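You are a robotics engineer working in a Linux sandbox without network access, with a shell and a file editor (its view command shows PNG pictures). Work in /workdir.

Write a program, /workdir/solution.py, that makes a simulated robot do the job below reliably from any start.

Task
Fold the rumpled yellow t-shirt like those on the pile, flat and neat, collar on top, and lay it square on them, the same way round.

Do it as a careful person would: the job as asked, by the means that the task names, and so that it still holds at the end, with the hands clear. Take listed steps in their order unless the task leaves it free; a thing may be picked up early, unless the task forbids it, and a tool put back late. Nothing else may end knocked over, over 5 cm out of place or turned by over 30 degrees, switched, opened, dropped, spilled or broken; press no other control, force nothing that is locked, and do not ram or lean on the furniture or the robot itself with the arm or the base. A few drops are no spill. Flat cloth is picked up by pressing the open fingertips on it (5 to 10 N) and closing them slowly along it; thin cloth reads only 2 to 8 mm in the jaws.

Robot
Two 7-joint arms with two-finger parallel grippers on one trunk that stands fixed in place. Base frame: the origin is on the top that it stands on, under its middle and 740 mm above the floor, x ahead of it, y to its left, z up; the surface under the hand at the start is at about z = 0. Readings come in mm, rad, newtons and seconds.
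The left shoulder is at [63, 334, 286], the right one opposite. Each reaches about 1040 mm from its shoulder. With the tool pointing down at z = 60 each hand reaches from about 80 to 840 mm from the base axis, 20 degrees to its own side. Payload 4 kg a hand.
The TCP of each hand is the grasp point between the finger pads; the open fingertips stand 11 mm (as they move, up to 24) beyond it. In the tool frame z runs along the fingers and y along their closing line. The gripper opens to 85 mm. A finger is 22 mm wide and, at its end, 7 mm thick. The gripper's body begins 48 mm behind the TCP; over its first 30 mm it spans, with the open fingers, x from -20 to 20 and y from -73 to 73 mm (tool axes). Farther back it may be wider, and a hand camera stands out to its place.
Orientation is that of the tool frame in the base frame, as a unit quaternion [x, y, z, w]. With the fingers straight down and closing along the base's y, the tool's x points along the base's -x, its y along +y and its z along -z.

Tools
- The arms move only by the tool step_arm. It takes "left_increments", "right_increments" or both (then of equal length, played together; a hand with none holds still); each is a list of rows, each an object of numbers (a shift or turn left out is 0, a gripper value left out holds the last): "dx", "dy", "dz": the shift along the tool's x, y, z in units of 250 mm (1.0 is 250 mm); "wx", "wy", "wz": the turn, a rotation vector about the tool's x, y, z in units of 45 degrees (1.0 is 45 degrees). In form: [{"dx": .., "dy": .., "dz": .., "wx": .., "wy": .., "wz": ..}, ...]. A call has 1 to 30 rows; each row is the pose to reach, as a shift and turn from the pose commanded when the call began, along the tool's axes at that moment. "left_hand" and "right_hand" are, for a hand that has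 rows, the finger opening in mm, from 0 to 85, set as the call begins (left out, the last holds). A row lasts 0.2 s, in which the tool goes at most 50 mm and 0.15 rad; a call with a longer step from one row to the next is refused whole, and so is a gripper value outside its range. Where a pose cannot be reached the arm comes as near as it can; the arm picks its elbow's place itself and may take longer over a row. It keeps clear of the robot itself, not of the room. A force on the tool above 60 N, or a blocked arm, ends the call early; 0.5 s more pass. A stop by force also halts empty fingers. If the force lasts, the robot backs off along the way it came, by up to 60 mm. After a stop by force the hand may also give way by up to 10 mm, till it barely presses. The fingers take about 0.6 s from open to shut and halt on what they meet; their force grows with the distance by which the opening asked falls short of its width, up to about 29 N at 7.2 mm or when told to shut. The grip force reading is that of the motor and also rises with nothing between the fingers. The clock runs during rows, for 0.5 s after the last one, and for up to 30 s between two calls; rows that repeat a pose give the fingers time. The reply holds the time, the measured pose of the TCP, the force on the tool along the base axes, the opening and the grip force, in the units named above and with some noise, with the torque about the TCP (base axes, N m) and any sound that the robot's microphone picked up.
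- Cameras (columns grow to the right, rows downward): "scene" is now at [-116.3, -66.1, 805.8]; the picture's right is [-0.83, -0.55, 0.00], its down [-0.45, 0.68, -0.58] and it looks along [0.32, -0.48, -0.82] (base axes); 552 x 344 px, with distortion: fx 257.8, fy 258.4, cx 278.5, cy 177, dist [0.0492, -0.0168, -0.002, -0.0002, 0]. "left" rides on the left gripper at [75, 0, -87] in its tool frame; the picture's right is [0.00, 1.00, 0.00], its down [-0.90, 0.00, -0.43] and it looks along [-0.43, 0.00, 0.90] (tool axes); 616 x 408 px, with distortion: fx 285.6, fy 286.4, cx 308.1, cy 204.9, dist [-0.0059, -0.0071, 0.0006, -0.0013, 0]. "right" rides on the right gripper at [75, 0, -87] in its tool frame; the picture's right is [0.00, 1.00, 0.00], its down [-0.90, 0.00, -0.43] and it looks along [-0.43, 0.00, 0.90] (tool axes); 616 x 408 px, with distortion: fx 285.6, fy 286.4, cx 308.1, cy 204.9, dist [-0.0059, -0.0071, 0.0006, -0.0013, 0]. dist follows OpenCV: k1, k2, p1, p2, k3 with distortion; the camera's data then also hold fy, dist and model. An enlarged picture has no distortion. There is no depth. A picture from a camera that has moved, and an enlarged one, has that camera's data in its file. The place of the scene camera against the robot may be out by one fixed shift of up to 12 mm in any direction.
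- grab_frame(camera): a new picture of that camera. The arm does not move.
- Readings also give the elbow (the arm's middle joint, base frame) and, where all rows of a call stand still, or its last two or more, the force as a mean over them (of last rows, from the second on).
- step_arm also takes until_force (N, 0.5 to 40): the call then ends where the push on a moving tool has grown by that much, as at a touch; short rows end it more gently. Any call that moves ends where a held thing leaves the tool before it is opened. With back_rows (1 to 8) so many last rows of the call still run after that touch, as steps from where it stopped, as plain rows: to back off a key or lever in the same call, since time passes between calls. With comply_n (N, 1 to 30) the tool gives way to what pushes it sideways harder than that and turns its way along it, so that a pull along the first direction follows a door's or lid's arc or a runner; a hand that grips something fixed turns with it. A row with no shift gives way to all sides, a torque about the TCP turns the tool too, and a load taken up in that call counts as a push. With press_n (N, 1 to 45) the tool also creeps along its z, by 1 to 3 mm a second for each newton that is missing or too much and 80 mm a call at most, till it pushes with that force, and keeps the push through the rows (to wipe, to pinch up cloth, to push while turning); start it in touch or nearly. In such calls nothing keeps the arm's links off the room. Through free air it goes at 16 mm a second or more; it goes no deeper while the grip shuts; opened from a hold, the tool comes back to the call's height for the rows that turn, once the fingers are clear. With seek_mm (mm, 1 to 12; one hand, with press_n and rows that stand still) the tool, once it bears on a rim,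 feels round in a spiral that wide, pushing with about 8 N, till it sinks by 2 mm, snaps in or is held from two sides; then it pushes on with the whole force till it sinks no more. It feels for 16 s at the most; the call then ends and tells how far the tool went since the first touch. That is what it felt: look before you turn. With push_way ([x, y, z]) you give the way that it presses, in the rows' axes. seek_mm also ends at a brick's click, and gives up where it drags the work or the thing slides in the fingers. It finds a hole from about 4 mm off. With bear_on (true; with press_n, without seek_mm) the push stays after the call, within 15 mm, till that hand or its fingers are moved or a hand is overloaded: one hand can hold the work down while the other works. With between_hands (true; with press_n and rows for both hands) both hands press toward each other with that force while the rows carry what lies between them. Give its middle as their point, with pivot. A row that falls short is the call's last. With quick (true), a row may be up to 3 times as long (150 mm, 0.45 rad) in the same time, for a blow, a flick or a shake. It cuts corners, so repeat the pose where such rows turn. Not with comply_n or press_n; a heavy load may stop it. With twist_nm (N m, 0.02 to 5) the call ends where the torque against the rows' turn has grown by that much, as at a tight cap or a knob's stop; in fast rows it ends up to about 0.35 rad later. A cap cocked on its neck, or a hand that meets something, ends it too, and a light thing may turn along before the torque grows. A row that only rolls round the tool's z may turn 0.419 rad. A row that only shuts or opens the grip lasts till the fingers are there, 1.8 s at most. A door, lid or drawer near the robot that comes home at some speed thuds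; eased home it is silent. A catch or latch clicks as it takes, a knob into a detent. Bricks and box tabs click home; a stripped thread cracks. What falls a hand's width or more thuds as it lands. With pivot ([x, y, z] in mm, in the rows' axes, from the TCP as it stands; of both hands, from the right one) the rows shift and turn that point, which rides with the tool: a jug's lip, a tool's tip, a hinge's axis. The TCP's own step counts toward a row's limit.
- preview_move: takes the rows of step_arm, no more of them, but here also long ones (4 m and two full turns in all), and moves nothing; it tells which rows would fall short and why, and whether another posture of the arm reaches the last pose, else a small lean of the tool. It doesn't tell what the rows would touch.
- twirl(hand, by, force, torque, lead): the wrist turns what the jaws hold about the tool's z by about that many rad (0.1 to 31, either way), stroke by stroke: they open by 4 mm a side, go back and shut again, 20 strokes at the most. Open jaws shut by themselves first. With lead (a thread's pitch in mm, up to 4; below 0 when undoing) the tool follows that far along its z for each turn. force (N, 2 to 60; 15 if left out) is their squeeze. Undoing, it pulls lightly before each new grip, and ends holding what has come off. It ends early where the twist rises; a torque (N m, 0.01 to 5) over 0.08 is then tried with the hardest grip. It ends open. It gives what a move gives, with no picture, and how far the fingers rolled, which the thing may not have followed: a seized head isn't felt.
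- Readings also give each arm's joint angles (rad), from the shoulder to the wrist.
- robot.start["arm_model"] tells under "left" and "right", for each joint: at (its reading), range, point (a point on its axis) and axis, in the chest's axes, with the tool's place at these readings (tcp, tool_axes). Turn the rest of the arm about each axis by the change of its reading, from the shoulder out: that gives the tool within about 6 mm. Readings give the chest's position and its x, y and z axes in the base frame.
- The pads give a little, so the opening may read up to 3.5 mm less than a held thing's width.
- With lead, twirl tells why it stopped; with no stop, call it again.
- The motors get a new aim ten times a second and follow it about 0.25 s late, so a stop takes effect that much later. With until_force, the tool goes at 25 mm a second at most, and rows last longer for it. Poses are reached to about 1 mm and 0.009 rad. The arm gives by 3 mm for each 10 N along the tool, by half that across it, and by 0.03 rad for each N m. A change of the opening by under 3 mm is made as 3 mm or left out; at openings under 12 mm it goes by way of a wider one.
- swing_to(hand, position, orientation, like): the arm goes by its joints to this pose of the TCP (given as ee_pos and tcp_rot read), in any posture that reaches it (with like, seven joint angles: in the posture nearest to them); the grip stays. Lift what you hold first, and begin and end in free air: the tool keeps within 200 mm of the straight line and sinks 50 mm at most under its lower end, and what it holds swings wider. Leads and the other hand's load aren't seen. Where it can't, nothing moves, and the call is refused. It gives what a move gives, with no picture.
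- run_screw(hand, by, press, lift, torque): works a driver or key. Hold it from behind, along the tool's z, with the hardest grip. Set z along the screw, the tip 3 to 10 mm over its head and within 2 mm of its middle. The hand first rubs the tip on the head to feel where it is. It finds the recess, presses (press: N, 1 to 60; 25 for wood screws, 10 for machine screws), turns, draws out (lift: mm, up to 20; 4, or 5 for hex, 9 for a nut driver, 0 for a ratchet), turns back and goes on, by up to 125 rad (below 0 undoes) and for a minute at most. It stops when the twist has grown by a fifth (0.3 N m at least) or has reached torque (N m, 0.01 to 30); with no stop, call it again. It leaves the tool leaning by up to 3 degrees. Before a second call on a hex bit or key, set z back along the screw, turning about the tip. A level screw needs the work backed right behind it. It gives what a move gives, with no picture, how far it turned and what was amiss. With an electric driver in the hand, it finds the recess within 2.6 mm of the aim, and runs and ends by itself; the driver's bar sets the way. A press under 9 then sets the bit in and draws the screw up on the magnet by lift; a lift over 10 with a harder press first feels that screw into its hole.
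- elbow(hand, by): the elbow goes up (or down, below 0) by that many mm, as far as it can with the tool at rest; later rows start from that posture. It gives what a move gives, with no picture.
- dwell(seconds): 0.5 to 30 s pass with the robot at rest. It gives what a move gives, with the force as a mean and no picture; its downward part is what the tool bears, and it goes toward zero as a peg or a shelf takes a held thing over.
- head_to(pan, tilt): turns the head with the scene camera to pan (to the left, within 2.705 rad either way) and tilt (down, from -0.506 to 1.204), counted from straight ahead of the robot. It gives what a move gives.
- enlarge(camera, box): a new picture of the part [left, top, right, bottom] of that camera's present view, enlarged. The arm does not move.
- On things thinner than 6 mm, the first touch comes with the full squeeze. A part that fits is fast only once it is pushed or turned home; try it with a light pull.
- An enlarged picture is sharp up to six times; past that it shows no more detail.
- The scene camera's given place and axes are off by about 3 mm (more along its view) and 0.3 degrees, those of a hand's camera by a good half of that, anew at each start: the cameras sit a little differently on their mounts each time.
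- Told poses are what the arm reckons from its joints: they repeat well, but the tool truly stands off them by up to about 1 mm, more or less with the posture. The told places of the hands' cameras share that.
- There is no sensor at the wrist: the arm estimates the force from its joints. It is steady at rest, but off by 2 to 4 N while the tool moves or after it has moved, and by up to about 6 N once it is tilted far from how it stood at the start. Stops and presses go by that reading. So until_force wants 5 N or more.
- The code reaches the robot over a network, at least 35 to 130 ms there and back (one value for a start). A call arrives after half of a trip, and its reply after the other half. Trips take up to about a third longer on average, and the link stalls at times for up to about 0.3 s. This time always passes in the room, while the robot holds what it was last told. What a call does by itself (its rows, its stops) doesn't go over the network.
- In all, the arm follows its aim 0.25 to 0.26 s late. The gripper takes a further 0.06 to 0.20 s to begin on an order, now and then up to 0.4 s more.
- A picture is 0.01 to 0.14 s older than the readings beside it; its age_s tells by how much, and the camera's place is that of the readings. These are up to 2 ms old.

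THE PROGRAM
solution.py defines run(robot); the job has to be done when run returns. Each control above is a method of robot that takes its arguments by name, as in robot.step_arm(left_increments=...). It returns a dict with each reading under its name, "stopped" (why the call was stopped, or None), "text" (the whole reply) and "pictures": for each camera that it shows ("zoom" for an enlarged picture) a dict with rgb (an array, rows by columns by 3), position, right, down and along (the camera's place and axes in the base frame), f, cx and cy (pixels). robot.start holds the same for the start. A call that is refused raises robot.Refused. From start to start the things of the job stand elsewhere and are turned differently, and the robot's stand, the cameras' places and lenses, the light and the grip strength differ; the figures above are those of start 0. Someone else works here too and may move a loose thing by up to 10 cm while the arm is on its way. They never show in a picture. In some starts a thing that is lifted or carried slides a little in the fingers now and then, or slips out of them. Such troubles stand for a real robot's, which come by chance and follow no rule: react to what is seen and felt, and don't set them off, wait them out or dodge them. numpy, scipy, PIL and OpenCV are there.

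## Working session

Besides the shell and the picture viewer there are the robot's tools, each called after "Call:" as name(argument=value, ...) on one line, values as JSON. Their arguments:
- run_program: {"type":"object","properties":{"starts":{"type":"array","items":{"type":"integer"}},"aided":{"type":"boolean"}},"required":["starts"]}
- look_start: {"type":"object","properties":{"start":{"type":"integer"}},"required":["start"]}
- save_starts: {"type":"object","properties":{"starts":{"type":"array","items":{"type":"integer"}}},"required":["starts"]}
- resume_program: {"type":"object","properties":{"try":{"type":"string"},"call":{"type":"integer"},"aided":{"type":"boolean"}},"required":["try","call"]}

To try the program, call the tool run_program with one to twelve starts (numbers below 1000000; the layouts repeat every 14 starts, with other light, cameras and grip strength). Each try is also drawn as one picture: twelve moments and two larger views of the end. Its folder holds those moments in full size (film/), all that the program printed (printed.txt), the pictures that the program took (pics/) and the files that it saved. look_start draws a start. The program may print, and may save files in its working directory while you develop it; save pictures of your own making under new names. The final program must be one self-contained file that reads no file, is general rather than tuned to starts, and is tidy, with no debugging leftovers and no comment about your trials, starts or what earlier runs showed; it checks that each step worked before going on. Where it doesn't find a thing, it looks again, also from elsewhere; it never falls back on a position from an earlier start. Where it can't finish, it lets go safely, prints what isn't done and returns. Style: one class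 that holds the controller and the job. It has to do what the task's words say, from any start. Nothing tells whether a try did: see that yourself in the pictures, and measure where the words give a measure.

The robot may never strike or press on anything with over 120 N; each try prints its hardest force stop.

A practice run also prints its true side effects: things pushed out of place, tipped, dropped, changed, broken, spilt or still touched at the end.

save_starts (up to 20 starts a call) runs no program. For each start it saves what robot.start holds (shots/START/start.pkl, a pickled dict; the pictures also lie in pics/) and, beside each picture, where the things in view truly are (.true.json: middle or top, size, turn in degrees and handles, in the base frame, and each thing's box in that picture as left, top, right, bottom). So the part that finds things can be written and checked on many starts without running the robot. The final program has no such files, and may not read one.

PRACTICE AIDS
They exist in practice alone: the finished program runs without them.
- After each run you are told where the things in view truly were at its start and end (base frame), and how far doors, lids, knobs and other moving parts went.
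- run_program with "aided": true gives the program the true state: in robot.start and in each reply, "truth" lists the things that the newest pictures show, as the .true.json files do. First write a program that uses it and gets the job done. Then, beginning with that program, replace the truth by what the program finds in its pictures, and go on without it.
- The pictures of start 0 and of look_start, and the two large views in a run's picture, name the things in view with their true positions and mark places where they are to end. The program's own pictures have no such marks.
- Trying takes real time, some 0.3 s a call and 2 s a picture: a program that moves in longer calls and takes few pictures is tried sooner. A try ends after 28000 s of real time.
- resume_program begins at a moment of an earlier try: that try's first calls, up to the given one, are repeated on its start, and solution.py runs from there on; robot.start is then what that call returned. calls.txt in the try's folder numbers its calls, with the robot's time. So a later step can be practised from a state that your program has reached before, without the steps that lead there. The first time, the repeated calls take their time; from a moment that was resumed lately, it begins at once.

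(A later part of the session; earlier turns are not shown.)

```bash
cd /workdir; sed -n 480,900p dev/core.py
```

```text
    def yellow_things(self, picture, height, without=None):
        """The large patches of yellow cloth in a picture, largest first."""
        view, seen = self.overhead(picture, height)
        red, green, blue = cv2.split(np.log(cv2.GaussianBlur(view, (0, 0), 0.7) + 12))
        yellowness = (green - blue - 0.5 * (red - green) + 0.25 * (green - 5)) * (red > green + 0.04)
        if without is not None:
            yellowness[without] = 0
        level = cv2.erode(cv2.GaussianBlur(yellowness, (0, 0), 3), disc(20)).max()
        if level < 0.58:
            return []
        yellow = (yellowness > max(0.5, level - 0.28)) & (cv2.erode(seen.astype(np.uint8), disc(4)) > 0)
        yellow = cv2.morphologyEx(yellow.astype(np.uint8), cv2.MORPH_OPEN, disc(3))
        if not yellow.any():
            return []
        hue = 2 * green - red - blue
        ink = hue < np.median(hue[yellow > 0]) - 0.45
        rim = cv2.dilate(yellow, disc(8))
        inside, outside = (cv2.GaussianBlur(view * part[..., None], (0, 0), 6)
                           / (cv2.GaussianBlur(part, (0, 0), 6)[..., None] + 1e-6)
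                           for part in (np.float32(yellow), np.float32(1 - rim)))
        contrast = inside - outside
        rim &= (((view - (inside + outside) / 2) * contrast).sum(-1) > 0) & (norm(contrast) > 60) & (yellowness > level - 0.6)
        cloth = cv2.morphologyEx(cv2.morphologyEx(yellow | rim, cv2.MORPH_OPEN, disc(3)), cv2.MORPH_CLOSE, disc(10))
        things = []
        for contour in cv2.findContours(cloth, cv2.RETR_EXTERNAL, cv2.CHAIN_APPROX_NONE)[0]:
            if cv2.contourArea(contour) * CELL ** 2 > 12000:
                mask = cv2.drawContours(np.zeros_like(cloth), [contour], 0, 1, -1)
                outline = ORIGIN + CELL * contour[:, 0]
                printed = self.cells[(cv2.erode(mask, disc(10)) > 0) & ink]
                box = cv2.minAreaRect(outline.astype(np.float32))
                things.append(SimpleNamespace(
                    mask=mask, outline=outline, area=mask.sum() * CELL ** 2, box=box, view=view,
                    middle=np.array(cv2.minEnclosingCircle(outline.astype(np.float32))[0]),
                    squareness=mask.sum() * CELL ** 2 / np.prod(box[1]), ink=len(printed) * CELL ** 2,
                    emblem=printed.mean(0) if len(printed) > 40 else None))
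        return sorted(things, key=lambda thing: -thing.area)

    def look_at(self, point, height, back):
        """A picture of a point from the nearer hand's camera, with the hand this high and this far back."""
        hand = self.nearer_hand(point)
        azimuth, distance = self.azimuth(hand, point), norm(point - self.shoulder[hand][:2])
        radius = max(distance - back, 240)
        aim = 0.25 + np.arctan2(distance - radius - 30, height + 110)
        poses = np.array([[*(self.shoulder[hand][:2] + radius * unit(azimuth)), height, azimuth + np.pi, *(lean * unit(azimuth))]
                          for lean in np.linspace(aim, aim + 0.35, 8)])
        pose, perch = poses[np.argmin(self.posture(hand, poses)[1])], self.perch_pose(hand, azimuth)
        self.park(OTHER[hand])
        self.swing(hand, perch)
        self.follow({hand: [pose]}, 110, 85)
        self.stay([hand])
        picture = self.picture(hand)
        self.follow({hand: [perch]}, 110)
        return picture

    def sweep(self):
        """Pictures of the table from the head, with both arms turned out of the way."""
        for h in HANDS:
            self.park(h)
        for pan, tilt in ((0, 1.05), (0.7, 1.0), (-0.7, 1.0), (0, 0.7), (1.4, 1.0), (-1.4, 1.0)):
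            self.command("head_to", pan=pan, tilt=tilt)
            yield self.picture("scene")

    def map_table(self, picture, shirt):
        """Maps the bare table: the smooth stretch of the picture on which the shirt lies."""
        view, seen = self.overhead(picture, 0)
        coarse, fine = (np.log(cv2.medianBlur(view.astype(np.uint8), size) + np.float32(45)) for size in (11, 5))
        coarse = cv2.GaussianBlur(coarse, (0, 0), 1.5)
        slope = np.hypot(cv2.Sobel(coarse, -1, 1, 0), cv2.Sobel(coarse, -1, 0, 1)).max(-1) / (8 * CELL)
        bare = ((slope < 0.012) & ((fine - coarse).max(-1) < 0.14) & seen).astype(np.uint8)
        for thing in self.yellow_things(picture, 0, self.pile_cells(60)):
            bare |= cv2.dilate(thing.mask, disc(34))
        bases = np.min([norm(self.cells - self.shoulder[h][:2]) for h in HANDS], 0)
        bare[(bases < 170) | ((abs(self.cells[..., 1]) < 80) & (self.cells[..., 0] < 150))] = 1
        count, labels, stats, _ = cv2.connectedComponentsWithStats(1 - bare)
        bare[np.isin(labels, np.flatnonzero(stats[:, cv2.CC_STAT_AREA] * CELL ** 2 < 250))] = 1
        labels = cv2.connectedComponents(cv2.morphologyEx(bare, cv2.MORPH_OPEN, disc(45)))[1]
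        bare = labels == np.bincount(labels[(shirt.mask > 0) & (labels > 0)], minlength=2).argmax()
        self.lanes = depth_map(bare | self.pile_cells(35))
        self.map_pile()

    def map_pile(self):
        self.room = np.minimum(self.lanes, depth_map(~self.pile_cells(20)))
        bases = np.array([norm(self.cells - self.shoulder[h][:2]) for h in HANDS])
        self.floor_cost = np.float32(
            excess(25 - self.room) + 0.4 * excess(190 - bases.min(0)) + 0.1 * excess(bases.max(0) - 760)
            + 3 * excess(80 - norm(self.cells)) + excess(40 - self.cells[..., 0]))

    def pile_cells(self, margin):
        local = to_frame(self.pile.frame, self.cells)
        return (abs(local) < self.pile.size / 2 + margin).all(-1)

    @staticmethod
    def packet_frame(thing, toward):
        """Middle, collar direction and size of a folded shirt whose collar points about that way."""
        middle, size, angle = thing.box
        quarter = int(round(wrap(toward - np.radians(angle)) / (np.pi / 2)))
        return (np.array([*middle, wrap(np.radians(angle) + quarter * np.pi / 2)]),
                np.array(size if quarter % 2 else size[::-1]) + CELL / 2)

    def survey(self):
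        pictures, piles, heaps = [], [], []
        for picture in self.sweep():
            pictures.append(picture)
            for thing in self.yellow_things(picture, 30):
                if norm(thing.middle) < 1150:
                    (piles if thing.squareness > 0.84 and thing.ink > 600 else heaps).append((picture, thing))
            if piles:
                pile = max(piles, key=lambda found: found[1].area)[1]
                heaps = [found for found in heaps if norm(found[1].middle - pile.middle) > 120]
                if heaps:
                    break
        else:
            raise Trouble("the shirt or the pile was not found")
        self.measure_pile(pile.middle)
        shirt = max(heaps, key=lambda found: found[1].area)[1]
        self.shirt_at = shirt.middle
        self.map_table(pictures[0], shirt)

    def view_pile(self, near, top, without=None, back=130):
        for height in (400, 480):
            picture = self.look_at(near, max(height, back), back)
            for thing in self.yellow_things(picture, top, without):
                if thing.emblem is not None and thing.squareness > 0.75 and norm(thing.middle - near) < 250:
                    return picture, thing
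        raise Trouble("the pile is not where it should be")

    def measure_pile(self, near):
        """Measures the pile from above; two views of its print give its height."""
        top = 30
        (picture, pile), (other, aslant) = self.view_pile(near, top), self.view_pile(near, top, back=480)
        eyes = np.array([picture["position"], other["position"]])
        parallax = np.subtract(*((eyes[:, :2] - [pile.emblem, aslant.emblem]) / (eyes[:, 2:] - top)))
        top = float(np.clip(top + (aslant.emblem - pile.emblem) @ parallax / (parallax @ parallax), 15, 150))
        pile = min(self.yellow_things(picture, top), key=lambda thing: norm(thing.middle - pile.middle))
        frame, size = self.packet_frame(pile, bearing(np.array(pile.box[0]) - pile.emblem))
        self.pile = SimpleNamespace(frame=frame, size=size + 4, top=top, ink=pile.ink, emblem=to_frame(frame, pile.emblem))

    def locate_pile(self, without=None):
        pile = self.view_pile(self.pile.frame[:2], self.pile.top + THICKNESS * self.laden, without)[1]
        frame, size = self.packet_frame(pile, self.pile.frame[2])
        if abs(size - self.pile.size).max() > 40:
            raise Trouble("the pile is not square")
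        self.pile.frame = frame
        self.map_pile()
        return size

    def find_shirt(self, height=5, view_from=PERCH_Z):
        """Looks where the shirt should be, and else for it with the head."""
        for attempt in range(4):
            things = self.yellow_things(self.look_at(self.shirt_at, view_from, view_from / 3), height, self.pile_cells(22))
            if things:
                offset, self.shirt_at = norm(things[0].middle - self.shirt_at), things[0].middle
                if offset < 70 or attempt > 1:
                    things[0].depth = depth_map(things[0].mask)
                    return things[0]
            else:
                for picture in self.sweep():
                    things = self.yellow_things(picture, 25, self.pile_cells(45))
                    if things:
                        self.shirt_at = things[0].middle
                        break
        raise Trouble("the shirt was not found")

    @staticmethod
    def tips(shirt):
        """The corners that stand out of the shirt's outline: place, direction and fill, sharpest first."""
        weights = disc(36).astype(np.float32)
        fill = sample(cv2.filter2D(shirt.mask.astype(np.float32), -1, weights / weights.sum()), shirt.outline)
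        hull = cv2.convexHull(shirt.outline.astype(np.float32))
        found = []
        for i in np.argsort(fill):
            point = shirt.outline[i]
            if (fill[i] < 0.43 and all(norm(point - tip.point) > 50 for tip in found)
                    and cv2.pointPolygonTest(hull, tuple(map(float, point)), True) < 15):
                ring = unit(np.arange(36) * np.pi / 18)
                inward = (ring * sample(shirt.mask, point + 28 * ring)[:, None]).sum(0)
                found.append(SimpleNamespace(point=point, line=bearing(-inward), fill=fill[i]))
        return found

    @staticmethod
    def pattern(left=1000, right=1000):
        """Outline of the flat shirt, cut off where its sides are folded in."""
        half = np.array(HALF_SHIRT, float)
        corners = np.r_[half, half[-2::-1] * [-1, 1], half[:1]]
        run = np.r_[0, np.cumsum(norm(np.diff(corners, axis=0)))]
        points = np.c_[tuple(np.interp(np.arange(0, run[-1], 12), run, c) for c in corners.T)]
        points[:, 0] = np.clip(points[:, 0], -right, left)
        return points

    def fit(self, shirt, pattern, guess=None):
        """The frame in which the pattern best matches the shirt, and how far its points lie off."""
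        def misfit(place):
            return np.log1p((sample(shirt.depth, to_table(place / [1, 1, 200], pattern)) / 8) ** 2).mean()

        centre, along = self.cells[shirt.mask > 0].mean(0), 218
        starts = [np.array([*(centre - along * unit(a)), 200 * a]) for a in np.arange(36) * np.pi / 18]
        starts = sorted(starts, key=misfit)[:5] if guess is None else [guess * [1, 1, 200]]
        best = min((minimize(misfit, start, method="Nelder-Mead",
                             options={"initial_simplex": start + 15 * np.r_[np.zeros((1, 3)), np.eye(3)],
                                      "xatol": 0.3, "fatol": 1e-3}) for start in starts), key=lambda r: r.fun)
        frame = best.x / [1, 1, 200]
        frame[2] = wrap(frame[2])
        return frame, sample(shirt.depth, to_table(frame, pattern))

    # ------------------------------------------------------------------ spreading

    @staticmethod
    def pair_tracks(starts, stations):
        """Tracks of two hands that go from their starts through stations (x, y, z, angle, span).

        x, y is the middle between the hands and angle the direction from the right to the left one.
        """
        gap = np.subtract(starts["left"], starts["right"])[:2]
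        first = np.pi / 2 + wrap(bearing(gap) - np.pi / 2)
        last = np.array([*np.add(starts["left"], starts["right"])[:3] / 2, first, norm(gap)])
        tracks = {h: [starts[h]] for h in HANDS}
        for station in np.array(stations, float):
            for share in np.linspace(0, 1, int(abs(station[3] - last[3]) / 0.5) + 2)[1:]:
                x, y, z, angle, span = last + share * (station - last)
                for h in HANDS:
                    tracks[h].append((*([x, y] + SIDE[h] * span / 2 * unit(angle)), z, starts[h][3] + angle - first))
            last = station
        return tracks

    @staticmethod
    def slope(end, heading, length):
        """Points down which a hanging shirt is lowered, so that it comes to lie behind the end."""
        points = [(length + 40, length + 55), (length + 10, length - 10), (length - 50, length - 40), (20, 50), (0, 32)]
        return [(*(end - back * unit(heading)), z) for back, z in points]

    def strain(self, hand, points):
        """Rough cost of bringing a hand to these points."""
        own, other = (norm(points - self.shoulder[h][:2]) for h in (hand, OTHER[hand]))
        return (0.5 * excess(240 - own) + 0.1 * excess(own - 680) + 0.3 * excess(290 - other)
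                + excess(170 - norm(points)))

    def lay_places(self, width, length, ways):
        """The best few places (cost, end, heading) for laying a cloth of this size on the bare table.

        For each heading, ways tells where the hands are from the middle of the end.
        """
        ends = self.cells[::12, ::12][self.floor_cost[::12, ::12] < 5]
        patch = np.array(list(itertools.product(np.linspace(-width / 2, width / 2, 13), np.linspace(-length, 30, 13))))
        places = []
        for heading, hands in ways.items():
            points = ends[:, None] + to_table(np.array([0, 0, heading]), patch)
            floor = np.minimum(sample(self.floor_cost, points), 200)
            intrusion = excess(22 - sample(self.room, points).min(1)) + excess(65 - norm(points).min(1))
            costs = 4 * floor.mean(1) + 3 * intrusion + 2 * (norm(points.mean(1) - self.work_middle) / 100) ** 2
            costs += sum(2 * excess(65 - sample(self.room, ends + offset)) for offset in hands.values())
            ranks = costs + sum(self.strain(h, ends + offset) + 0.3 * self.strain(h, ends + offset - length * unit(heading))
                                for h, offset in hands.items())
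            for _ in range(3):
                best = np.argmin(ranks)
                places.append((ranks[best], costs[best], ends[best], heading))
                ranks = ranks + 1e4 * (norm(ends - ends[best]) < 50)
        return [place[1:] for place in sorted(places, key=lambda place: place[0])[:16]]

    def plan_lay(self, tracks):
        return self.plan({h: [*track, *self.way_up(h, track[-1])] for h, track in tracks.items()}, holding=True)

    def choose_tip(self, shirt, tips):
        """A grip on a sharp corner of the shirt that is in easy reach."""
        grips = [(self.tip_grip(tip), tip.fill) for tip in tips]
        inner = self.cells[shirt.depth > min(12, shirt.depth.max() - 1)]
        grips += [((*point, TOUCH_Z, bearing(point - shirt.middle)), 1) for point in self.random.choice(inner, 3)]
        return min(grips, key=lambda grip: self.choose_hand(grip[0])[0] + 60 * grip[1] + 12 * self.random.random())[0]

    def choose_hand(self, grip):
        return min((self.plan_visit({h: [grip]}, leave=False).cost, h) for h in HANDS)

    def draw_out(self, grip):
        """Lifts the shirt with one hand and lays it down stretched out behind that hand."""
        hand, best = self.choose_hand(grip)[1], None
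        for cost, end, heading in self.lay_places(200, 500, {a: {hand: 0} for a in np.arange(16) * np.pi / 8}):
            line = grip[3] + wrap(self.azimuth(hand, end) - self.azimuth(hand, grip))
            plan = self.plan_visit({hand: [grip, (*grip[:2], grip[2] + 200, grip[3]),
                                           *((*point, line) for point in self.slope(end, heading, 490))]})
            if best is None or plan.cost + cost < best[0]:
                best = plan.cost + cost, plan, end - 230 * unit(heading)
        _, plan, middle = best
        if plan.cost > 4 * FEASIBLE:
            raise Trouble("the shirt is out of reach")
        self.pinch(plan, 40)
        self.carry_out(plan, 3, -4)
        self.shirt_at = middle
        self.release(plan, 40)

    @staticmethod
    def tip_grip(tip):
        return (*(tip.point - 19 * unit(tip.line)), TOUCH_Z, tip.line)

    def work_stations(self, span):
        """Stations through which the hem is led to lay the shirt on the working place."""
        points = self.slope(to_table(self.work, (0, 14)), self.work[2] + np.pi, LENGTH)
        return [(*point, self.work[2] + np.pi / 2, span) for point in points]

    def plan_lift(self, left, right, slack=4, to_work=False):
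        """Plans to pinch the shirt at two places and to hang it from them over the middle of the table.

        With to_work, the plan allows for laying it on the working place afterwards.
        """
        gap = np.subtract(left, right)[:2]
        angle, span = np.pi / 2 + wrap(bearing(gap) - np.pi / 2), norm(gap) - slack
        if abs(angle - np.pi / 2) > 2.0:
            return SimpleNamespace(cost=np.inf)
        stations = [(*np.add(left, right)[:2] / 2, 70, angle, span), (*self.work_middle, 490, np.pi / 2, span)]
        starts = {"left": left, "right": right}
        plan = self.plan_visit(self.pair_tracks(starts, stations + self.work_stations(span) * to_work), leave=False)
        plan.marks = plan.marks[:3 + len(self.pair_tracks(starts, stations)["left"])]
        return plan

    def lift(self, plan, opening, stretch):
        """Hangs the shirt from both hands, with stretch just short of taut; returns their distance."""
        self.pinch(plan, opening)
        self.carry_out(plan, 3, -1)
        if stretch:
            gap = (self.pose["left"] - self.pose["right"])[:2]
            way = {h: SIDE[h] * np.r_[gap / norm(gap), 0, 0, 0, 0] for h in HANDS}
            room = np.clip((540 - norm(gap)) / 2, 5, 145)
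            self.step({h: [self.pose[h] + way[h] * d for d in np.linspace(0, room, int(room / 5) + 2)[1:]] for h in HANDS},
                      until_force=5.5)
            self.step({h: [self.pose[h] - stretch * way[h]] for h in HANDS})
        if not all(self.holds(h) for h in HANDS):
            raise Trouble("the shirt slipped out of the fingers")
        return norm((self.pose["left"] - self.pose["right"])[:2])

    def lay_down(self, span, length, ways=ANY_WAY, hem_at=None):
        """Lays the hanging shirt on the best free place, if possible in one of the ways (hands' angle, heading).

        With hem_at (0 at the hands, 1 at the far end), the hem's corners are to be in easy reach next.
        """
        starts, best = {h: self.here(h) for h in HANDS}, None
        angles = {heading: angle for angle, heading in ways}
        hands = {heading: {h: SIDE[h] * span / 2 * unit(angle) for h in HANDS} for angle, heading in ways}
        for cost, end, heading in self.lay_places(max(span + 30, 420), length, hands):
            plan = self.plan_lay(self.pair_tracks(
                starts, [(*p, angles[heading], span) for p in self.slope(end, heading, length)]))
            cost += plan.cost
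            if hem_at is not None and (best is None or cost < best[0]):
                frame = np.array([*(end - hem_at * length * unit(heading)), heading + np.pi * (1 - hem_at)])
                corners = to_table(frame, [(HALF_BODY, 0), (-HALF_BODY, 0)])
                cost += min(self.plan_lift(*self.hem_grips(*corners), to_work=True).cost, 1.5 * FEASIBLE)
            if best is None or cost < best[0]:
                best = cost, plan, end - 0.45 * length * unit(heading)
        if best[1].cost > 2 * FEASIBLE and ways is not ANY_WAY:
            self.lay_down(span, length)
        else:
            self.finish_lay(*best[1:])

    def finish_lay(self, plan, middle):
        if plan.cost > 2 * FEASIBLE:
            raise Trouble("there is no room to lay the shirt down")
        self.carry_out(plan, 0, -4)
        self.shirt_at = middle
        self.release(plan, 40)

    def find_hem(self, shirt, tips):
        """The two tips that look most like the hem's corners, left one first, and how well they do."""
        inner = np.array(list(itertools.product(np.linspace(-0.44, 0.44, 9), np.linspace(20, 200, 7))))
        outer = np.r_[[(u, -30) for u in np.linspace(-0.5, 0.5, 9)],
                      [(u, v) for u in (-0.62, 0.62) for v in np.linspace(10, 170, 6)]]
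        best = 0, None
        for left, right in itertools.permutations(tips, 2):
            span = norm(left.point - right.point)
            if 250 < span < 345:
                frame = np.array([*(left.point + right.point) / 2, bearing(left.point - right.point) - np.pi / 2])
                covered, spilled = (sample(shirt.mask, to_table(frame, part * [span, 1])).mean() for part in (inner, outer))
                score = covered - spilled - abs(span - 2 * HALF_BODY + 6) / 400
                if score > best[0]:
                    best = score, (left.point, right.point)
        return best

    def find_shoulders(self, shirt, tips):
        """The frame of a shirt whose sleeves and shoulders lie spread out, or None."""
        pattern = self.pattern()
        chest = np.array(list(itertools.product(np.linspace(-130, 130, 7), np.linspace(270, 370, 4))))
        best = 9.5, None
        for left, right in itertools.permutations(tips, 2):
            if 380 < norm(left.point - right.point) < 530:
                angle = bearing(left.point - right.point) - np.pi / 2
                guess = np.array([*((left.point + right.point) / 2 - 310 * unit(angle)), angle])
                frame, off = self.fit(shirt, pattern[pattern[:, 1] > 300], guess)
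                misfit = np.percentile(abs(off), 80) + 100 * (1 - sample(shirt.mask, to_table(frame, chest)).mean())
                if misfit < best[0]:
                    best = misfit, frame
        return best[1]

    def overlap(self, shirt, frame):
        """The share of their joint area that the shirt has in common with the flat pattern in this frame."""
        corners = np.int32(np.round((to_table(frame, self.pattern()) - ORIGIN) / CELL))
        flat = cv2.fillPoly(np.zeros_like(shirt.mask), [corners], 1)
        return (flat & shirt.mask).sum() / (flat | shirt.mask).sum()

    def hem_corners(self, local):
        return np.array([self.extreme(local, (side, -1.2)) for side in (1, -1)])

    def flaws(self, shirt, frame):
        """The frame of the opened shirt, and by how many mm its parts fall short of lying flat."""
        pattern = self.pattern()
        sides = pattern[(abs(pattern[:, 0]) == HALF_BODY) & (pattern[:, 1] > 65) & (pattern[:, 1] < 215)]
        top = pattern[(abs(pattern[:, 0]) < 125) & (pattern[:, 1] > 300)]
        frame, off = self.fit(shirt, np.r_[sides, top], frame)
        local = to_frame(frame, shirt.outline)
        hem = local[(local[:, 1] < 150) & (abs(local[:, 0]) < 135), 1]
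        upper = local[local[:, 1] > 215, 0]
        corners = -sample(shirt.depth, to_table(frame, [(HALF_BODY, 0), (-HALF_BODY, 0)]))
        return frame, SimpleNamespace(sides=abs(off[:len(sides)]).max(), top=abs(off[len(sides):]).max(),
                                      hem=max(np.percentile(hem, 80) if len(hem) else 150, corners.max() - 10),
                                      sleeves=240 - min(upper.max(initial=0), -upper.min(initial=0)))

    @staticmethod
    def hem_grips(left, right):
        frame = np.array([*right, bearing(left - right) - np.pi / 2])
        return [(*to_table(frame, (u, 9)), TOUCH_Z, frame[2] + np.pi) for u in (norm(left - right) - 10, 10)]

    @staticmethod
    def shoulder_grips(shirt, frame):
        local = to_frame(frame, shirt.outline)
        points = [local[np.argmin(abs(local[:, 0] - s * 140) - 0.3 * local[:, 1])] - (s * 5, 12) for s in (1, -1)]
        return [(*to_table(frame, p), TOUCH_Z, frame[2] + s * 0.45) for s, p in zip((1, -1), points)]
```

```bash
cd /workdir; sed -n 900,1370p dev/core.py
```

```text
        return [(*to_table(frame, p), TOUCH_Z, frame[2] + s * 0.45) for s, p in zip((1, -1), points)]

    def lay_face_down(self, grips, by_hem, face_up, stretch):
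        """Lifts the opened shirt by its hem or shoulders, left grip first, and lays it face down.

        Where the arms would cross, it is laid sideways for the next lift. Returns the name of
        the move, or None if the grips are out of reach.
        """
        wanted, slack = grips[::-1] if face_up else grips, 5 if by_hem else 8
        plan = self.plan_lift(*wanted, slack)
        direct = plan.cost < 0.5 * FEASIBLE
        if not direct:
            other = self.plan_lift(*wanted[::-1], slack)
            direct = plan.cost < other.cost
            plan = plan if direct else other
        if plan.cost > FEASIBLE:
            return None
        if direct and by_hem:
            onward = self.plan_lift(*wanted, slack, to_work=True)
            if onward.running[onward.marks[-1]] < plan.cost + 30 and onward.cost < plan.cost + 2 * FEASIBLE:
                plan = onward
        span = self.lift(plan, 32, 10 * stretch)
        if direct and by_hem:
            plan = self.plan_lay(self.pair_tracks({h: self.here(h) for h in HANDS}, self.work_stations(span)))
            if span < 350 and plan.cost < 2 * FEASIBLE:
                self.finish_lay(plan, to_table(self.work, (0, 220)))
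                return HEM_TO_WORK
        angles = np.linspace(0.1, np.pi - 0.1, 11) if direct else np.array([-0.25, 0, 0.15, np.pi - 0.15, np.pi, np.pi + 0.25])
        headings = angles + np.pi / 2 * (1 if direct == by_hem else -1)
        self.lay_down(span, LENGTH if by_hem else 390, list(zip(angles, headings)), 0 if by_hem else 1)
        return HEM if by_hem else SHOULDERS

    def smooth(self, shirt, frame, flaws, moves):
        """Lifts the opened shirt by the end that lies better, so that the other end falls straight."""
        recent = [{HEM: True, HEM_TO_WORK: True, SHOULDERS: False}.get(move) for move in moves[-2:]]
        by_hem = flaws.hem < 22 or flaws.top > (30 if recent[-1:] == [True] else 13)
        if recent == [by_hem] * 2 and moves[-1] != HEM or moves[-3:] == [HEM] * 3:
            by_hem = not by_hem
        if len(list(itertools.takewhile(MISHAP.__eq__, reversed(moves)))) % 2:
            by_hem = not by_hem
        corners = to_table(frame, self.hem_corners(to_frame(frame, shirt.outline)))
        for end in (by_hem, not by_hem):
            grips = self.hem_grips(*corners) if end else self.shoulder_grips(shirt, frame)
            stretch = norm(corners[0] - corners[1]) < 300 if end else flaws.top > 15
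            move = self.lay_face_down(grips, end, shirt.ink > 1500, stretch)
            if move:
                return move
        return None

    def open_up(self, shirt, moves):
        """Lifts the rumpled shirt by its shoulders or hem if they show, else by two tips or by one."""
        tips, last = self.tips(shirt), moves[-1] if moves else MISHAP
        face_up, move, held = shirt.ink > 1500, None, self.released
        if last not in (MISHAP, SHOULDERS):
            frame = self.find_shoulders(shirt, tips)
            if frame is not None:
                move = self.lay_face_down(self.shoulder_grips(shirt, frame), False, face_up, False)
        if last in (HEM, HEM_TO_WORK):
            # The hem was held away from its seams: the next hold is at the other end.
            across = unit(bearing(held[0] - held[1]) + np.pi / 2)
            tips = [tip for tip in tips if abs((tip.point - held[0]) @ across) > 200] or tips
        elif last != MISHAP and not move:
            likeness, hem = self.find_hem(shirt, tips)
            if likeness > 0.76:
                move = self.lay_face_down(self.hem_grips(*hem), True, face_up, norm(hem[0] - hem[1]) < 300)
        if move:
            return move
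        if last != MISHAP and moves[-3:] != [PAIR] * 3:
            plan = self.choose_pair(tips, held if last in (PAIR, SHOULDERS) else None)
            if plan:
                span = self.lift(plan, 38, 6)
                self.lay_down(span, 330 if span > 430 else 420)
                return PAIR
        self.draw_out(self.choose_tip(shirt, tips))
        return TIP

    def spread_out(self):
        """Lifts and lays the shirt until it lies flat, face down, on the working place."""
        moves = []
        for _ in range(LIFTS):
            shirt = self.find_shirt()
            frame, move = self.fit(shirt, self.pattern())[0], None
            try:
                if self.overlap(shirt, frame) > 0.76 and moves[-4:] != [MISHAP] * 4:
                    frame, flaws = self.flaws(shirt, frame)
                    slack = 2 * (moves.count(HEM_TO_WORK) - 1)
                    if (moves[-1:] == [HEM_TO_WORK] and shirt.ink < 300 and max(flaws.sides, flaws.top) < 12 + slack
                            and flaws.hem < 18 + 3 * slack and flaws.sleeves < 58 + 2 * slack
                            and abs(wrap(frame[2] - self.work[2])) < 0.4):
                        return shirt, frame
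                    move = self.smooth(shirt, frame, flaws, moves)
                moves.append(move or self.open_up(shirt, moves))
            except Trouble as trouble:
                print(f"Trying again: {trouble}.")
                self.let_go()
                moves.append(MISHAP)
        raise Trouble("the shirt would not lie flat")

    def choose_pair(self, tips, held):
        """Plans the next lift of a shirt whose hem does not show: by its ends, or else by a fresh tip."""
        pairs = []
        for a, b in itertools.combinations(tips, 2):
            span = norm(a.point - b.point)
            if held is None:
                merit = span / 4 if span > 200 else -np.inf
            else:
                across = unit(bearing(held[0] - held[1]) + np.pi / 2)
                old, fresh = sorted((a, b), key=lambda tip: abs((tip.point - held[0]) @ across))
                merit = abs((fresh.point - held[0]) @ across) / 4 - abs(span - 340) / 12 if span > 220 else -np.inf
                merit += 25 * (norm(held - old.point).min() < 60)
            if merit > -np.inf:
                pairs.append((merit - 80 * (a.fill + b.fill) + 8 * self.random.random(), a, b))
        plans = [(merit, self.plan_lift(*map(self.tip_grip, order))) for merit, a, b in sorted(pairs, key=lambda pair: -pair[0])[:4]
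                 for order in ((a, b), (b, a))]
        plans = [(plan.cost / 4 - merit, plan) for merit, plan in plans if plan.cost < FEASIBLE]
        return min(plans, key=lambda option: option[0])[1] if plans else None

    # -------------------------------------------------------------------- folding

    def plan_either_way(self, tracks, tilt=0.0):
        """Plans a visit of two tracks, giving each to the hand that suits it."""
        return min((self.plan_visit(dict(zip(HANDS, order)), tilt) for order in (tracks, tracks[::-1])),
                   key=lambda plan: plan.cost)

    @staticmethod
    def side_tracks(frame, side, grips, edges):
        """Arcs that carry the grips (u, v) over, so that the folded side's edge runs through edges (u)."""
        tracks = []
        for (u, v), edge in zip(grips, edges):
            crease = edge - side * 5
            arm = abs(u - crease)
            arc = [(arm, TOUCH_Z), (0.8 * arm, 26 + 0.45 * arm), (0.1 * arm, 26 + 0.8 * arm),
                   (-0.6 * arm, 34 + 0.45 * arm), (8 - arm, 35)]
            tracks.append([(*to_table(frame, (crease + side * out, v)), z, frame[2] + side * np.pi / 2) for out, z in arc])
        return tracks

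    def half_tracks(self, frame, grips, top):
        """Tracks that carry the hem's corners (u, v) up the back, leaving the pile's length below top (v)."""
        crease = top - self.pile.size[1] - 12
        tracks = []
        for u, v in grips:
            arm = crease - v
            arc = [(v, TOUCH_Z), (crease - 10, TOUCH_Z + 0.9 * arm), (crease + arm - 25, 80), (crease + arm, 48)]
            tracks.append([(*to_table(frame, (u, along)), z, frame[2] + np.pi) for along, z in arc])
        return tracks

    def choose_work_place(self):
        """Picks where the shirt is spread out: on bare table, with every fold in easy reach."""
        blurred = cv2.GaussianBlur(np.minimum(self.floor_cost, 60), (0, 0), 65)
        self.work_middle = self.cells.reshape(-1, 2)[np.argmin(blurred)]
        grips = [(s * u, v) for s in (1, -1) for u, v in ((142, 18), (162, 318))]
        hems = self.cells[::8, ::8][self.floor_cost[::8, ::8] < 5]
        places = []
        for angle in np.linspace(-1.5, 1.5, 13):
            pinches = hems[:, None] + to_table(np.array([0, 0, angle]), grips)
            costs = self.site_costs(hems, angle) + (8 * excess(62 - sample(self.room, pinches))
                                                    + excess(165 - norm(pinches))).sum(1)
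            for _ in range(3):
                best = np.argmin(costs)
                places.append((costs[best], np.array([*hems[best], angle])))
                costs = costs + 1e4 * (norm(hems - hems[best]) < 35)
        least = np.inf
        frames = [frame for _, frame in sorted(places, key=lambda place: place[0])[:18]]
        for _ in range(5):
            before = least
            for frame in frames:
                cost = self.site_costs(frame[None, :2], frame[2])[0]
                for step_cost in self.work_costs(frame):
                    cost += step_cost
                    if cost > least:
                        break
                else:
                    least, self.work = cost, frame
            if before - least < 8:
                return
            frames = self.work + np.r_[np.eye(3), -np.eye(3), [[1, 0, -1], [-1, 0, 1]]] * [14, 24, 0.06]

    def site_costs(self, hems, angle):
        """Costs of spreading the shirt out with its hem's middle at these places."""
        points = hems[:, None] + to_table(np.array([0, 0, angle]), self.pattern())
        return (25 * np.minimum(sample(self.floor_cost, points), 200).mean(1) + 4 * abs(angle)
                + 10 * excess(72 - norm(points).min(1))
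                + 2.5 * (norm(points.mean(1) - self.work_middle) / 100) ** 2
                + 12 * abs(wrap(angle + np.pi - self.pile.frame[2])))

    def work_costs(self, frame):
        """Costs of the folds and of the last lay, for a shirt in this frame."""
        half = self.pile.size[0] / 2
        yield self.plan_visit({h: [(*p, frame[2] + s * np.pi / 2) for p in self.slope(
            to_table(frame, (s * 135, 14)), frame[2] + np.pi, LENGTH)[::-1]] for h, s in SIDE.items()}).cost
        yield self.plan_either_way(self.half_tracks(frame, [(half - 16, 14), (16 - half, 14)], LENGTH), 0.1).cost
        for s in (1, -1):
            yield self.plan_side(frame, s, (s * 142, 18), (s * 200, 318), [s * half] * 2).cost

    def plan_side(self, frame, side, hem, sleeve, edges):
        """Plans a side fold; the sleeve is gripped as far out as the room allows."""
        best = None
        for inward in (0, 19, 38):
            if best is None or inward < min(best.cost, abs(sleeve[0]) - 135):
                grips = [hem, (sleeve[0] - side * inward, sleeve[1])]
                plan = self.plan_either_way(self.side_tracks(frame, side, grips, edges))
                plan.cost += inward
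                best = plan if best is None or plan.cost < best.cost else best
        return best

    @staticmethod
    def extreme(local, way):
        """The point of an outline that lies farthest that way."""
        if not len(local):
            raise Trouble("the shirt has lost its shape")
        reach = local @ way / norm(np.asarray(way, float))
        return local[reach > reach.max() - 2].mean(0)

    @staticmethod
    def edge(local, side, low, high):
        """Where the outline runs on one side (u), between two values of v."""
        band = local[(local[:, 1] > low) & (local[:, 1] < high) & (side * local[:, 0] > 0), 0]
        if not len(band):
            raise Trouble("the shirt has lost its shape")
        return np.median(band)

    def fold(self, plan, opening, what):
        if plan.cost > 2 * FEASIBLE:
            raise Trouble(f"{what} is out of reach")
        self.pinch(plan, opening)
        self.carry_out(plan, 3, -4, 32)
        self.release(plan)

    def fold_sides(self, shirt, frame):
        """Folds both sides, with their sleeves, onto the back; returns the strip and its frame."""
        half = self.pile.size[0] / 2
        for side in (1, -1):
            local = to_frame(frame, shirt.outline)
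            hem = self.extreme(local, (side, -1.2)) + [-side * 15, 17]
            tip = self.extreme(local[abs(local[:, 1] - 320) < 25], (side, 0.3)) - [side * 17, 5]
            edges = [side * half] * 2
            if side < 0:
                edges = [(self.edge(local, 1, *band) - 3 * half) / 2 for band in ((30, 100), (280, 360))]
            # A sleeve that lies tucked under comes out on top, pointing outward: it is folded farther in.
            edges[1] -= side * np.clip((190 - side * tip[0]) / 4, 0, 7)
            self.fold(self.plan_side(frame, side, hem, tip, edges), 26, "the side")
            pattern = self.pattern(half, half if side < 0 else 1000)
            self.shirt_at = to_table(frame, pattern).mean(0)
            shirt = self.find_shirt(8)
            frame = self.fit(shirt, pattern[abs(pattern[:, 0]) <= HALF_BODY], frame)[0]
            if (side * to_frame(frame, shirt.outline)[:, 0]).max() > half + 30:
                raise Trouble("a side fold did not hold")
        return shirt, frame

    def fold_in_half(self, strip, frame):
        """Folds the hem up over the back; returns the packet, still face down, and its frame."""
        local = to_frame(frame, strip.outline)
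        hem = np.median(local[(local[:, 1] < 60) & (abs(local[:, 0]) < 80), 1])
        grips = [(self.edge(local, side, hem + 15, hem + 70) - side * 17, hem + 14) for side in (1, -1)]
        self.fold(self.plan_either_way(self.half_tracks(frame, grips, local[:, 1].max()), 0.1), 38, "the hem")
        self.shirt_at = to_table(frame, (0, LENGTH - self.pile.size[1] / 2))
        return self.check_packet(frame[2])

    def check_packet(self, toward):
        packet = self.find_shirt(16, 400)
        frame, size = self.packet_frame(packet, toward)
        if abs(size - self.pile.size).max() > 25 + 4 * self.failures or packet.squareness < 0.895 - 0.015 * self.failures:
            raise Trouble("the folded shirt is not neat")
        return packet, frame

    # ------------------------------------------------------------------- stacking

    def plan_push(self, frame, goal, laden):
        """Plans to slide the pile from one frame to another, with the open fingers against one side.

        Beside a laden pile the hand stays upright, so that it keeps off the shirt on top.
        """
        shift = to_frame(frame, goal[:2])
        axis = np.argmax(abs(shift))
        side = -np.sign(shift[axis]) * np.eye(2)[axis]
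        track = [(*to_table(at, side * (self.pile.size / 2 + gap)), PUSH_Z, goal[2] + axis * np.pi / 2, 0, 0 if laden else np.nan)
                 for at, gap in ((frame, 40), (goal, 11), (goal, 36))]
        return self.plan_visit({self.nearer_hand(np.add(track[0], track[1])[:2] / 2): track}, tall=-100)

    def push(self, goal):
        plan = self.plan_push(self.pile.frame, goal, self.laden)
        if plan.cost > 2 * FEASIBLE:
            raise Trouble("the side of the pile is out of reach")
        self.approach(plan, 85, True)
        self.carry_out(plan, 3, 4, 22)
        self.pile.frame = goal
        self.map_pile()
        self.carry_out(plan, 4, 6, 35)
        self.carry_out(plan, 6, -1, 110)

    def slide(self, goal, without=None):
        """Pushes the pile until it is seen near the goal."""
        for _ in range(4):
            if norm(self.pile.frame[:2] - goal[:2]) < 28:
                return
            try:
                self.push(goal)
            except Trouble as trouble:
                print(f"Trying again: {trouble}.")
                self.let_go()
            # A shirt that lies badly on the pile may hide its outline.
            with suppress(*[Trouble] * self.laden):
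                self.locate_pile(without)
        if norm(self.pile.frame[:2] - goal[:2]) > 42:
            raise Trouble("the pile would not slide")

    def return_pile(self):
        while self.way_back:
            self.slide(self.way_back[-1])
            self.way_back.pop()

    def fold_end_grips(self, packet, frame):
        local, grips = to_frame(frame, packet.outline), {}
        for h, side in SIDE.items():
            u = self.edge(local, side, local[:, 1].min() + 20, local[:, 1].min() + 70) - side * 16
            grips[h] = (*to_table(frame, (u, local[abs(local[:, 0] - u) < 10, 1].min() + 17)), TOUCH_Z, frame[2] + np.pi)
        return grips

    def plan_turn_over(self, grips, pile):
        """Plans to hang the packet from its folded end and to lay it face up on a pile in this frame."""
        gap, grasp = np.subtract(*grips.values())[:2], np.add(*grips.values())[:2] / 2
        angle, span = np.pi / 2 + wrap(bearing(gap) - np.pi / 2), norm(gap)
        stations = [(*(grasp + out * unit(angle - np.pi / 2)), z, angle, span) for out, z in ((15, 80), (125, 290))]
        stations += [(*to_table(pile, (0, out - self.pile.size[1] / 2)), self.pile.top + z,
                      np.pi / 2 + wrap(pile[2] - np.pi), span)
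                     for out, z in ((315, 300), (285, 250), (245, 222), (111, 115), (57, 71))]
        # Both hands lean alike, so that the packet hangs square between them.
        tracks = {h: [*track[:-4], *((*point, -lean) for point, lean in zip(track[-4:], (0.25, 0.25, 0.38, 0.48)))]
                  for h, track in self.pair_tracks(grips, stations).items()}
        return self.plan_visit(tracks, 0.12, tall=2 * LOW)

    def choose_route(self, packet, grips):
        """Frames through which the pile is slid, in one or two legs, to where both hands reach it."""
        home, size = self.pile.frame, self.pile.size
        rim = np.array(list(itertools.product(np.linspace(-0.5, 0.5, 5), repeat=2))) * size
        free = np.minimum(self.lanes, -packet.depth - 25)

        def leg(start, way, lengths):
            cost = 0
            for length in lengths:
                frame = start + [*length * unit(way), 0]
                room = sample(free, to_table(frame, rim)).min()
                if room < -35:
                    return
                cost = max(cost, 2 * excess(15 - room) + 30 * excess(-10 - room))
                yield frame, cost + length / 60

        routes = []
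        for way in home[2] + np.arange(4) * np.pi / 2:
            for corner, cost in leg(home, way, range(40, 500, 20)):
                routes.append((cost, [home, corner]))
                for side in (1, -1):
                    routes += [(cost + more + 8, [home, corner, berth])
                               for berth, more in leg(corner, way + side * np.pi / 2, range(60, 360, 30))]
        guesses = [cost + max(norm(to_table(route[-1], (0, -size[1] / 2)) - self.shoulder[h][:2]) for h in HANDS) / 8
                   for cost, route in routes]
        least, best = np.inf, None
        for i in np.argsort(guesses)[:200]:
            cost, route = routes[i]
            for start, goal in zip(route, route[1:]):
                cost += (self.plan_push(start, goal, False).cost + self.plan_push(goal, start, True).cost) / 3
            if cost < least:
                cost += self.plan_turn_over(grips, route[-1]).cost
            if cost < least:
                least, best = cost, route
        if least > 3 * FEASIBLE:
            raise Trouble("the pile cannot be brought within reach of both hands")
        return best

    def turn_over(self, packet, frame):
        plan = self.plan_turn_over(self.fold_end_grips(packet, frame), self.pile.frame)
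        if plan.cost > 3 * FEASIBLE:
            raise Trouble("the pile is out of reach")
        self.pinch(plan, 44)
        self.laden = True
        self.carry_out(plan, 3, -7, 32)
        self.stay(HANDS, 8)
        if not all(self.holds(h) for h in HANDS):
            raise Trouble("the shirt slipped out of the fingers")
        self.carry_out(plan, -7, -4, 14)
        self.release(plan)

    def stack(self, packet, frame):
        """Slides the pile to where both hands reach it and turns the packet over onto it."""
        without = packet.depth > -18
        self.locate_pile(without)
        route = self.choose_route(packet, self.fold_end_grips(packet, frame))
        for start, goal in zip(route, route[1:]):
            self.way_back.append(start)
            self.slide(goal, without)
        for retry in (False, True):
            try:
                return self.turn_over(*(self.check_packet(frame[2]) if retry else (packet, frame)))
            except Trouble:
                if retry or self.laden:
                    raise
                self.let_go()

    def pat(self):
        """Presses the shirt on the pile flat with the open fingertips."""
        pile, hand = self.pile, self.nearer_hand(self.pile.frame[:2])
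        spots = [(u, v) for v in (-0.41, -0.2, 0, 0.18, 0.35) for u in (-0.26, 0.26)]
        plan = self.plan_visit({hand: [(*to_table(pile.frame, pile.size * spot), pile.top + 90, pile.frame[2] + np.pi / 2, 0)
                                       for spot in spots]}, tall=2 * LOW)
        self.approach(plan, 45, False)
        for i in range(3, 3 + len(spots)):
            over = self.pose[hand]
            self.step({hand: [over - [0, 0, z, 0, 0, 0] for z in range(10, 71, 10)]}, until_force=10)
            self.follow({hand: [over]}, 30)
            self.carry_out(plan, i, i + 1)
        self.carry_out(plan, -3, -1, 110)

    def misfit(self):
        """By how many mm the shirt on the pile stands out over the pile's outline."""
        stack = self.view_pile(self.pile.frame[:2], self.pile.top + THICKNESS)[1]
        if stack.ink < 0.8 * self.pile.ink or abs(to_frame(self.pile.frame, stack.emblem) - self.pile.emblem).max() > 32:
            raise Trouble("the print of the shirt does not lie like those on the pile")
        return (abs(to_frame(self.pile.frame, stack.outline)) - self.pile.size / 2).max()

    def clear_pile(self):
        """Takes the shirt off the pile, unless enough of it lies on the table to be taken there."""
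        things = self.yellow_things(self.look_at(self.pile.frame[:2], PERCH_Z, 180), 5, self.pile_cells(45))
        if things:
            self.shirt_at = things[0].middle
        else:
            self.draw_out((*to_table(self.pile.frame, (0, self.pile.size[1] / 4)), TOUCH_Z + self.pile.top + 10,
                           self.pile.frame[2]))
        self.laden = False

    # ------------------------------------------------------------------- the job

    def attempt(self):
        self.choose_work_place()
        if self.laden:
            self.clear_pile()
        self.stack(*self.fold_in_half(*self.fold_sides(*self.spread_out())))
        self.pat()
        misfit = self.misfit()
        self.return_pile()
        if max(misfit, (self.locate_pile() - self.pile.size).max() - 10) > 19 + 2 * self.failures:
            raise Trouble("the shirt does not lie square on the pile")

    def do_job(self):
        try:
            self.withdraw()
            self.survey()
            while self.failures < ATTEMPTS:
                try:
                    self.attempt()
                    print("The shirt lies folded on the pile.")
                    return
                except Trouble as trouble:
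                    self.failures += 1
                    print(f"Attempt {self.failures} failed: {trouble}.")
                    self.let_go()
                    self.return_pile()
            print("Not done: the shirt does not lie neatly folded on the pile.")
        except Trouble as trouble:
            print(f"Not done: {trouble}." + " The pile is not back in its place." * bool(self.way_back))
            with suppress(Trouble):
                self.let_go()


def run(robot):
    ShirtFolder(robot).do_job()
```

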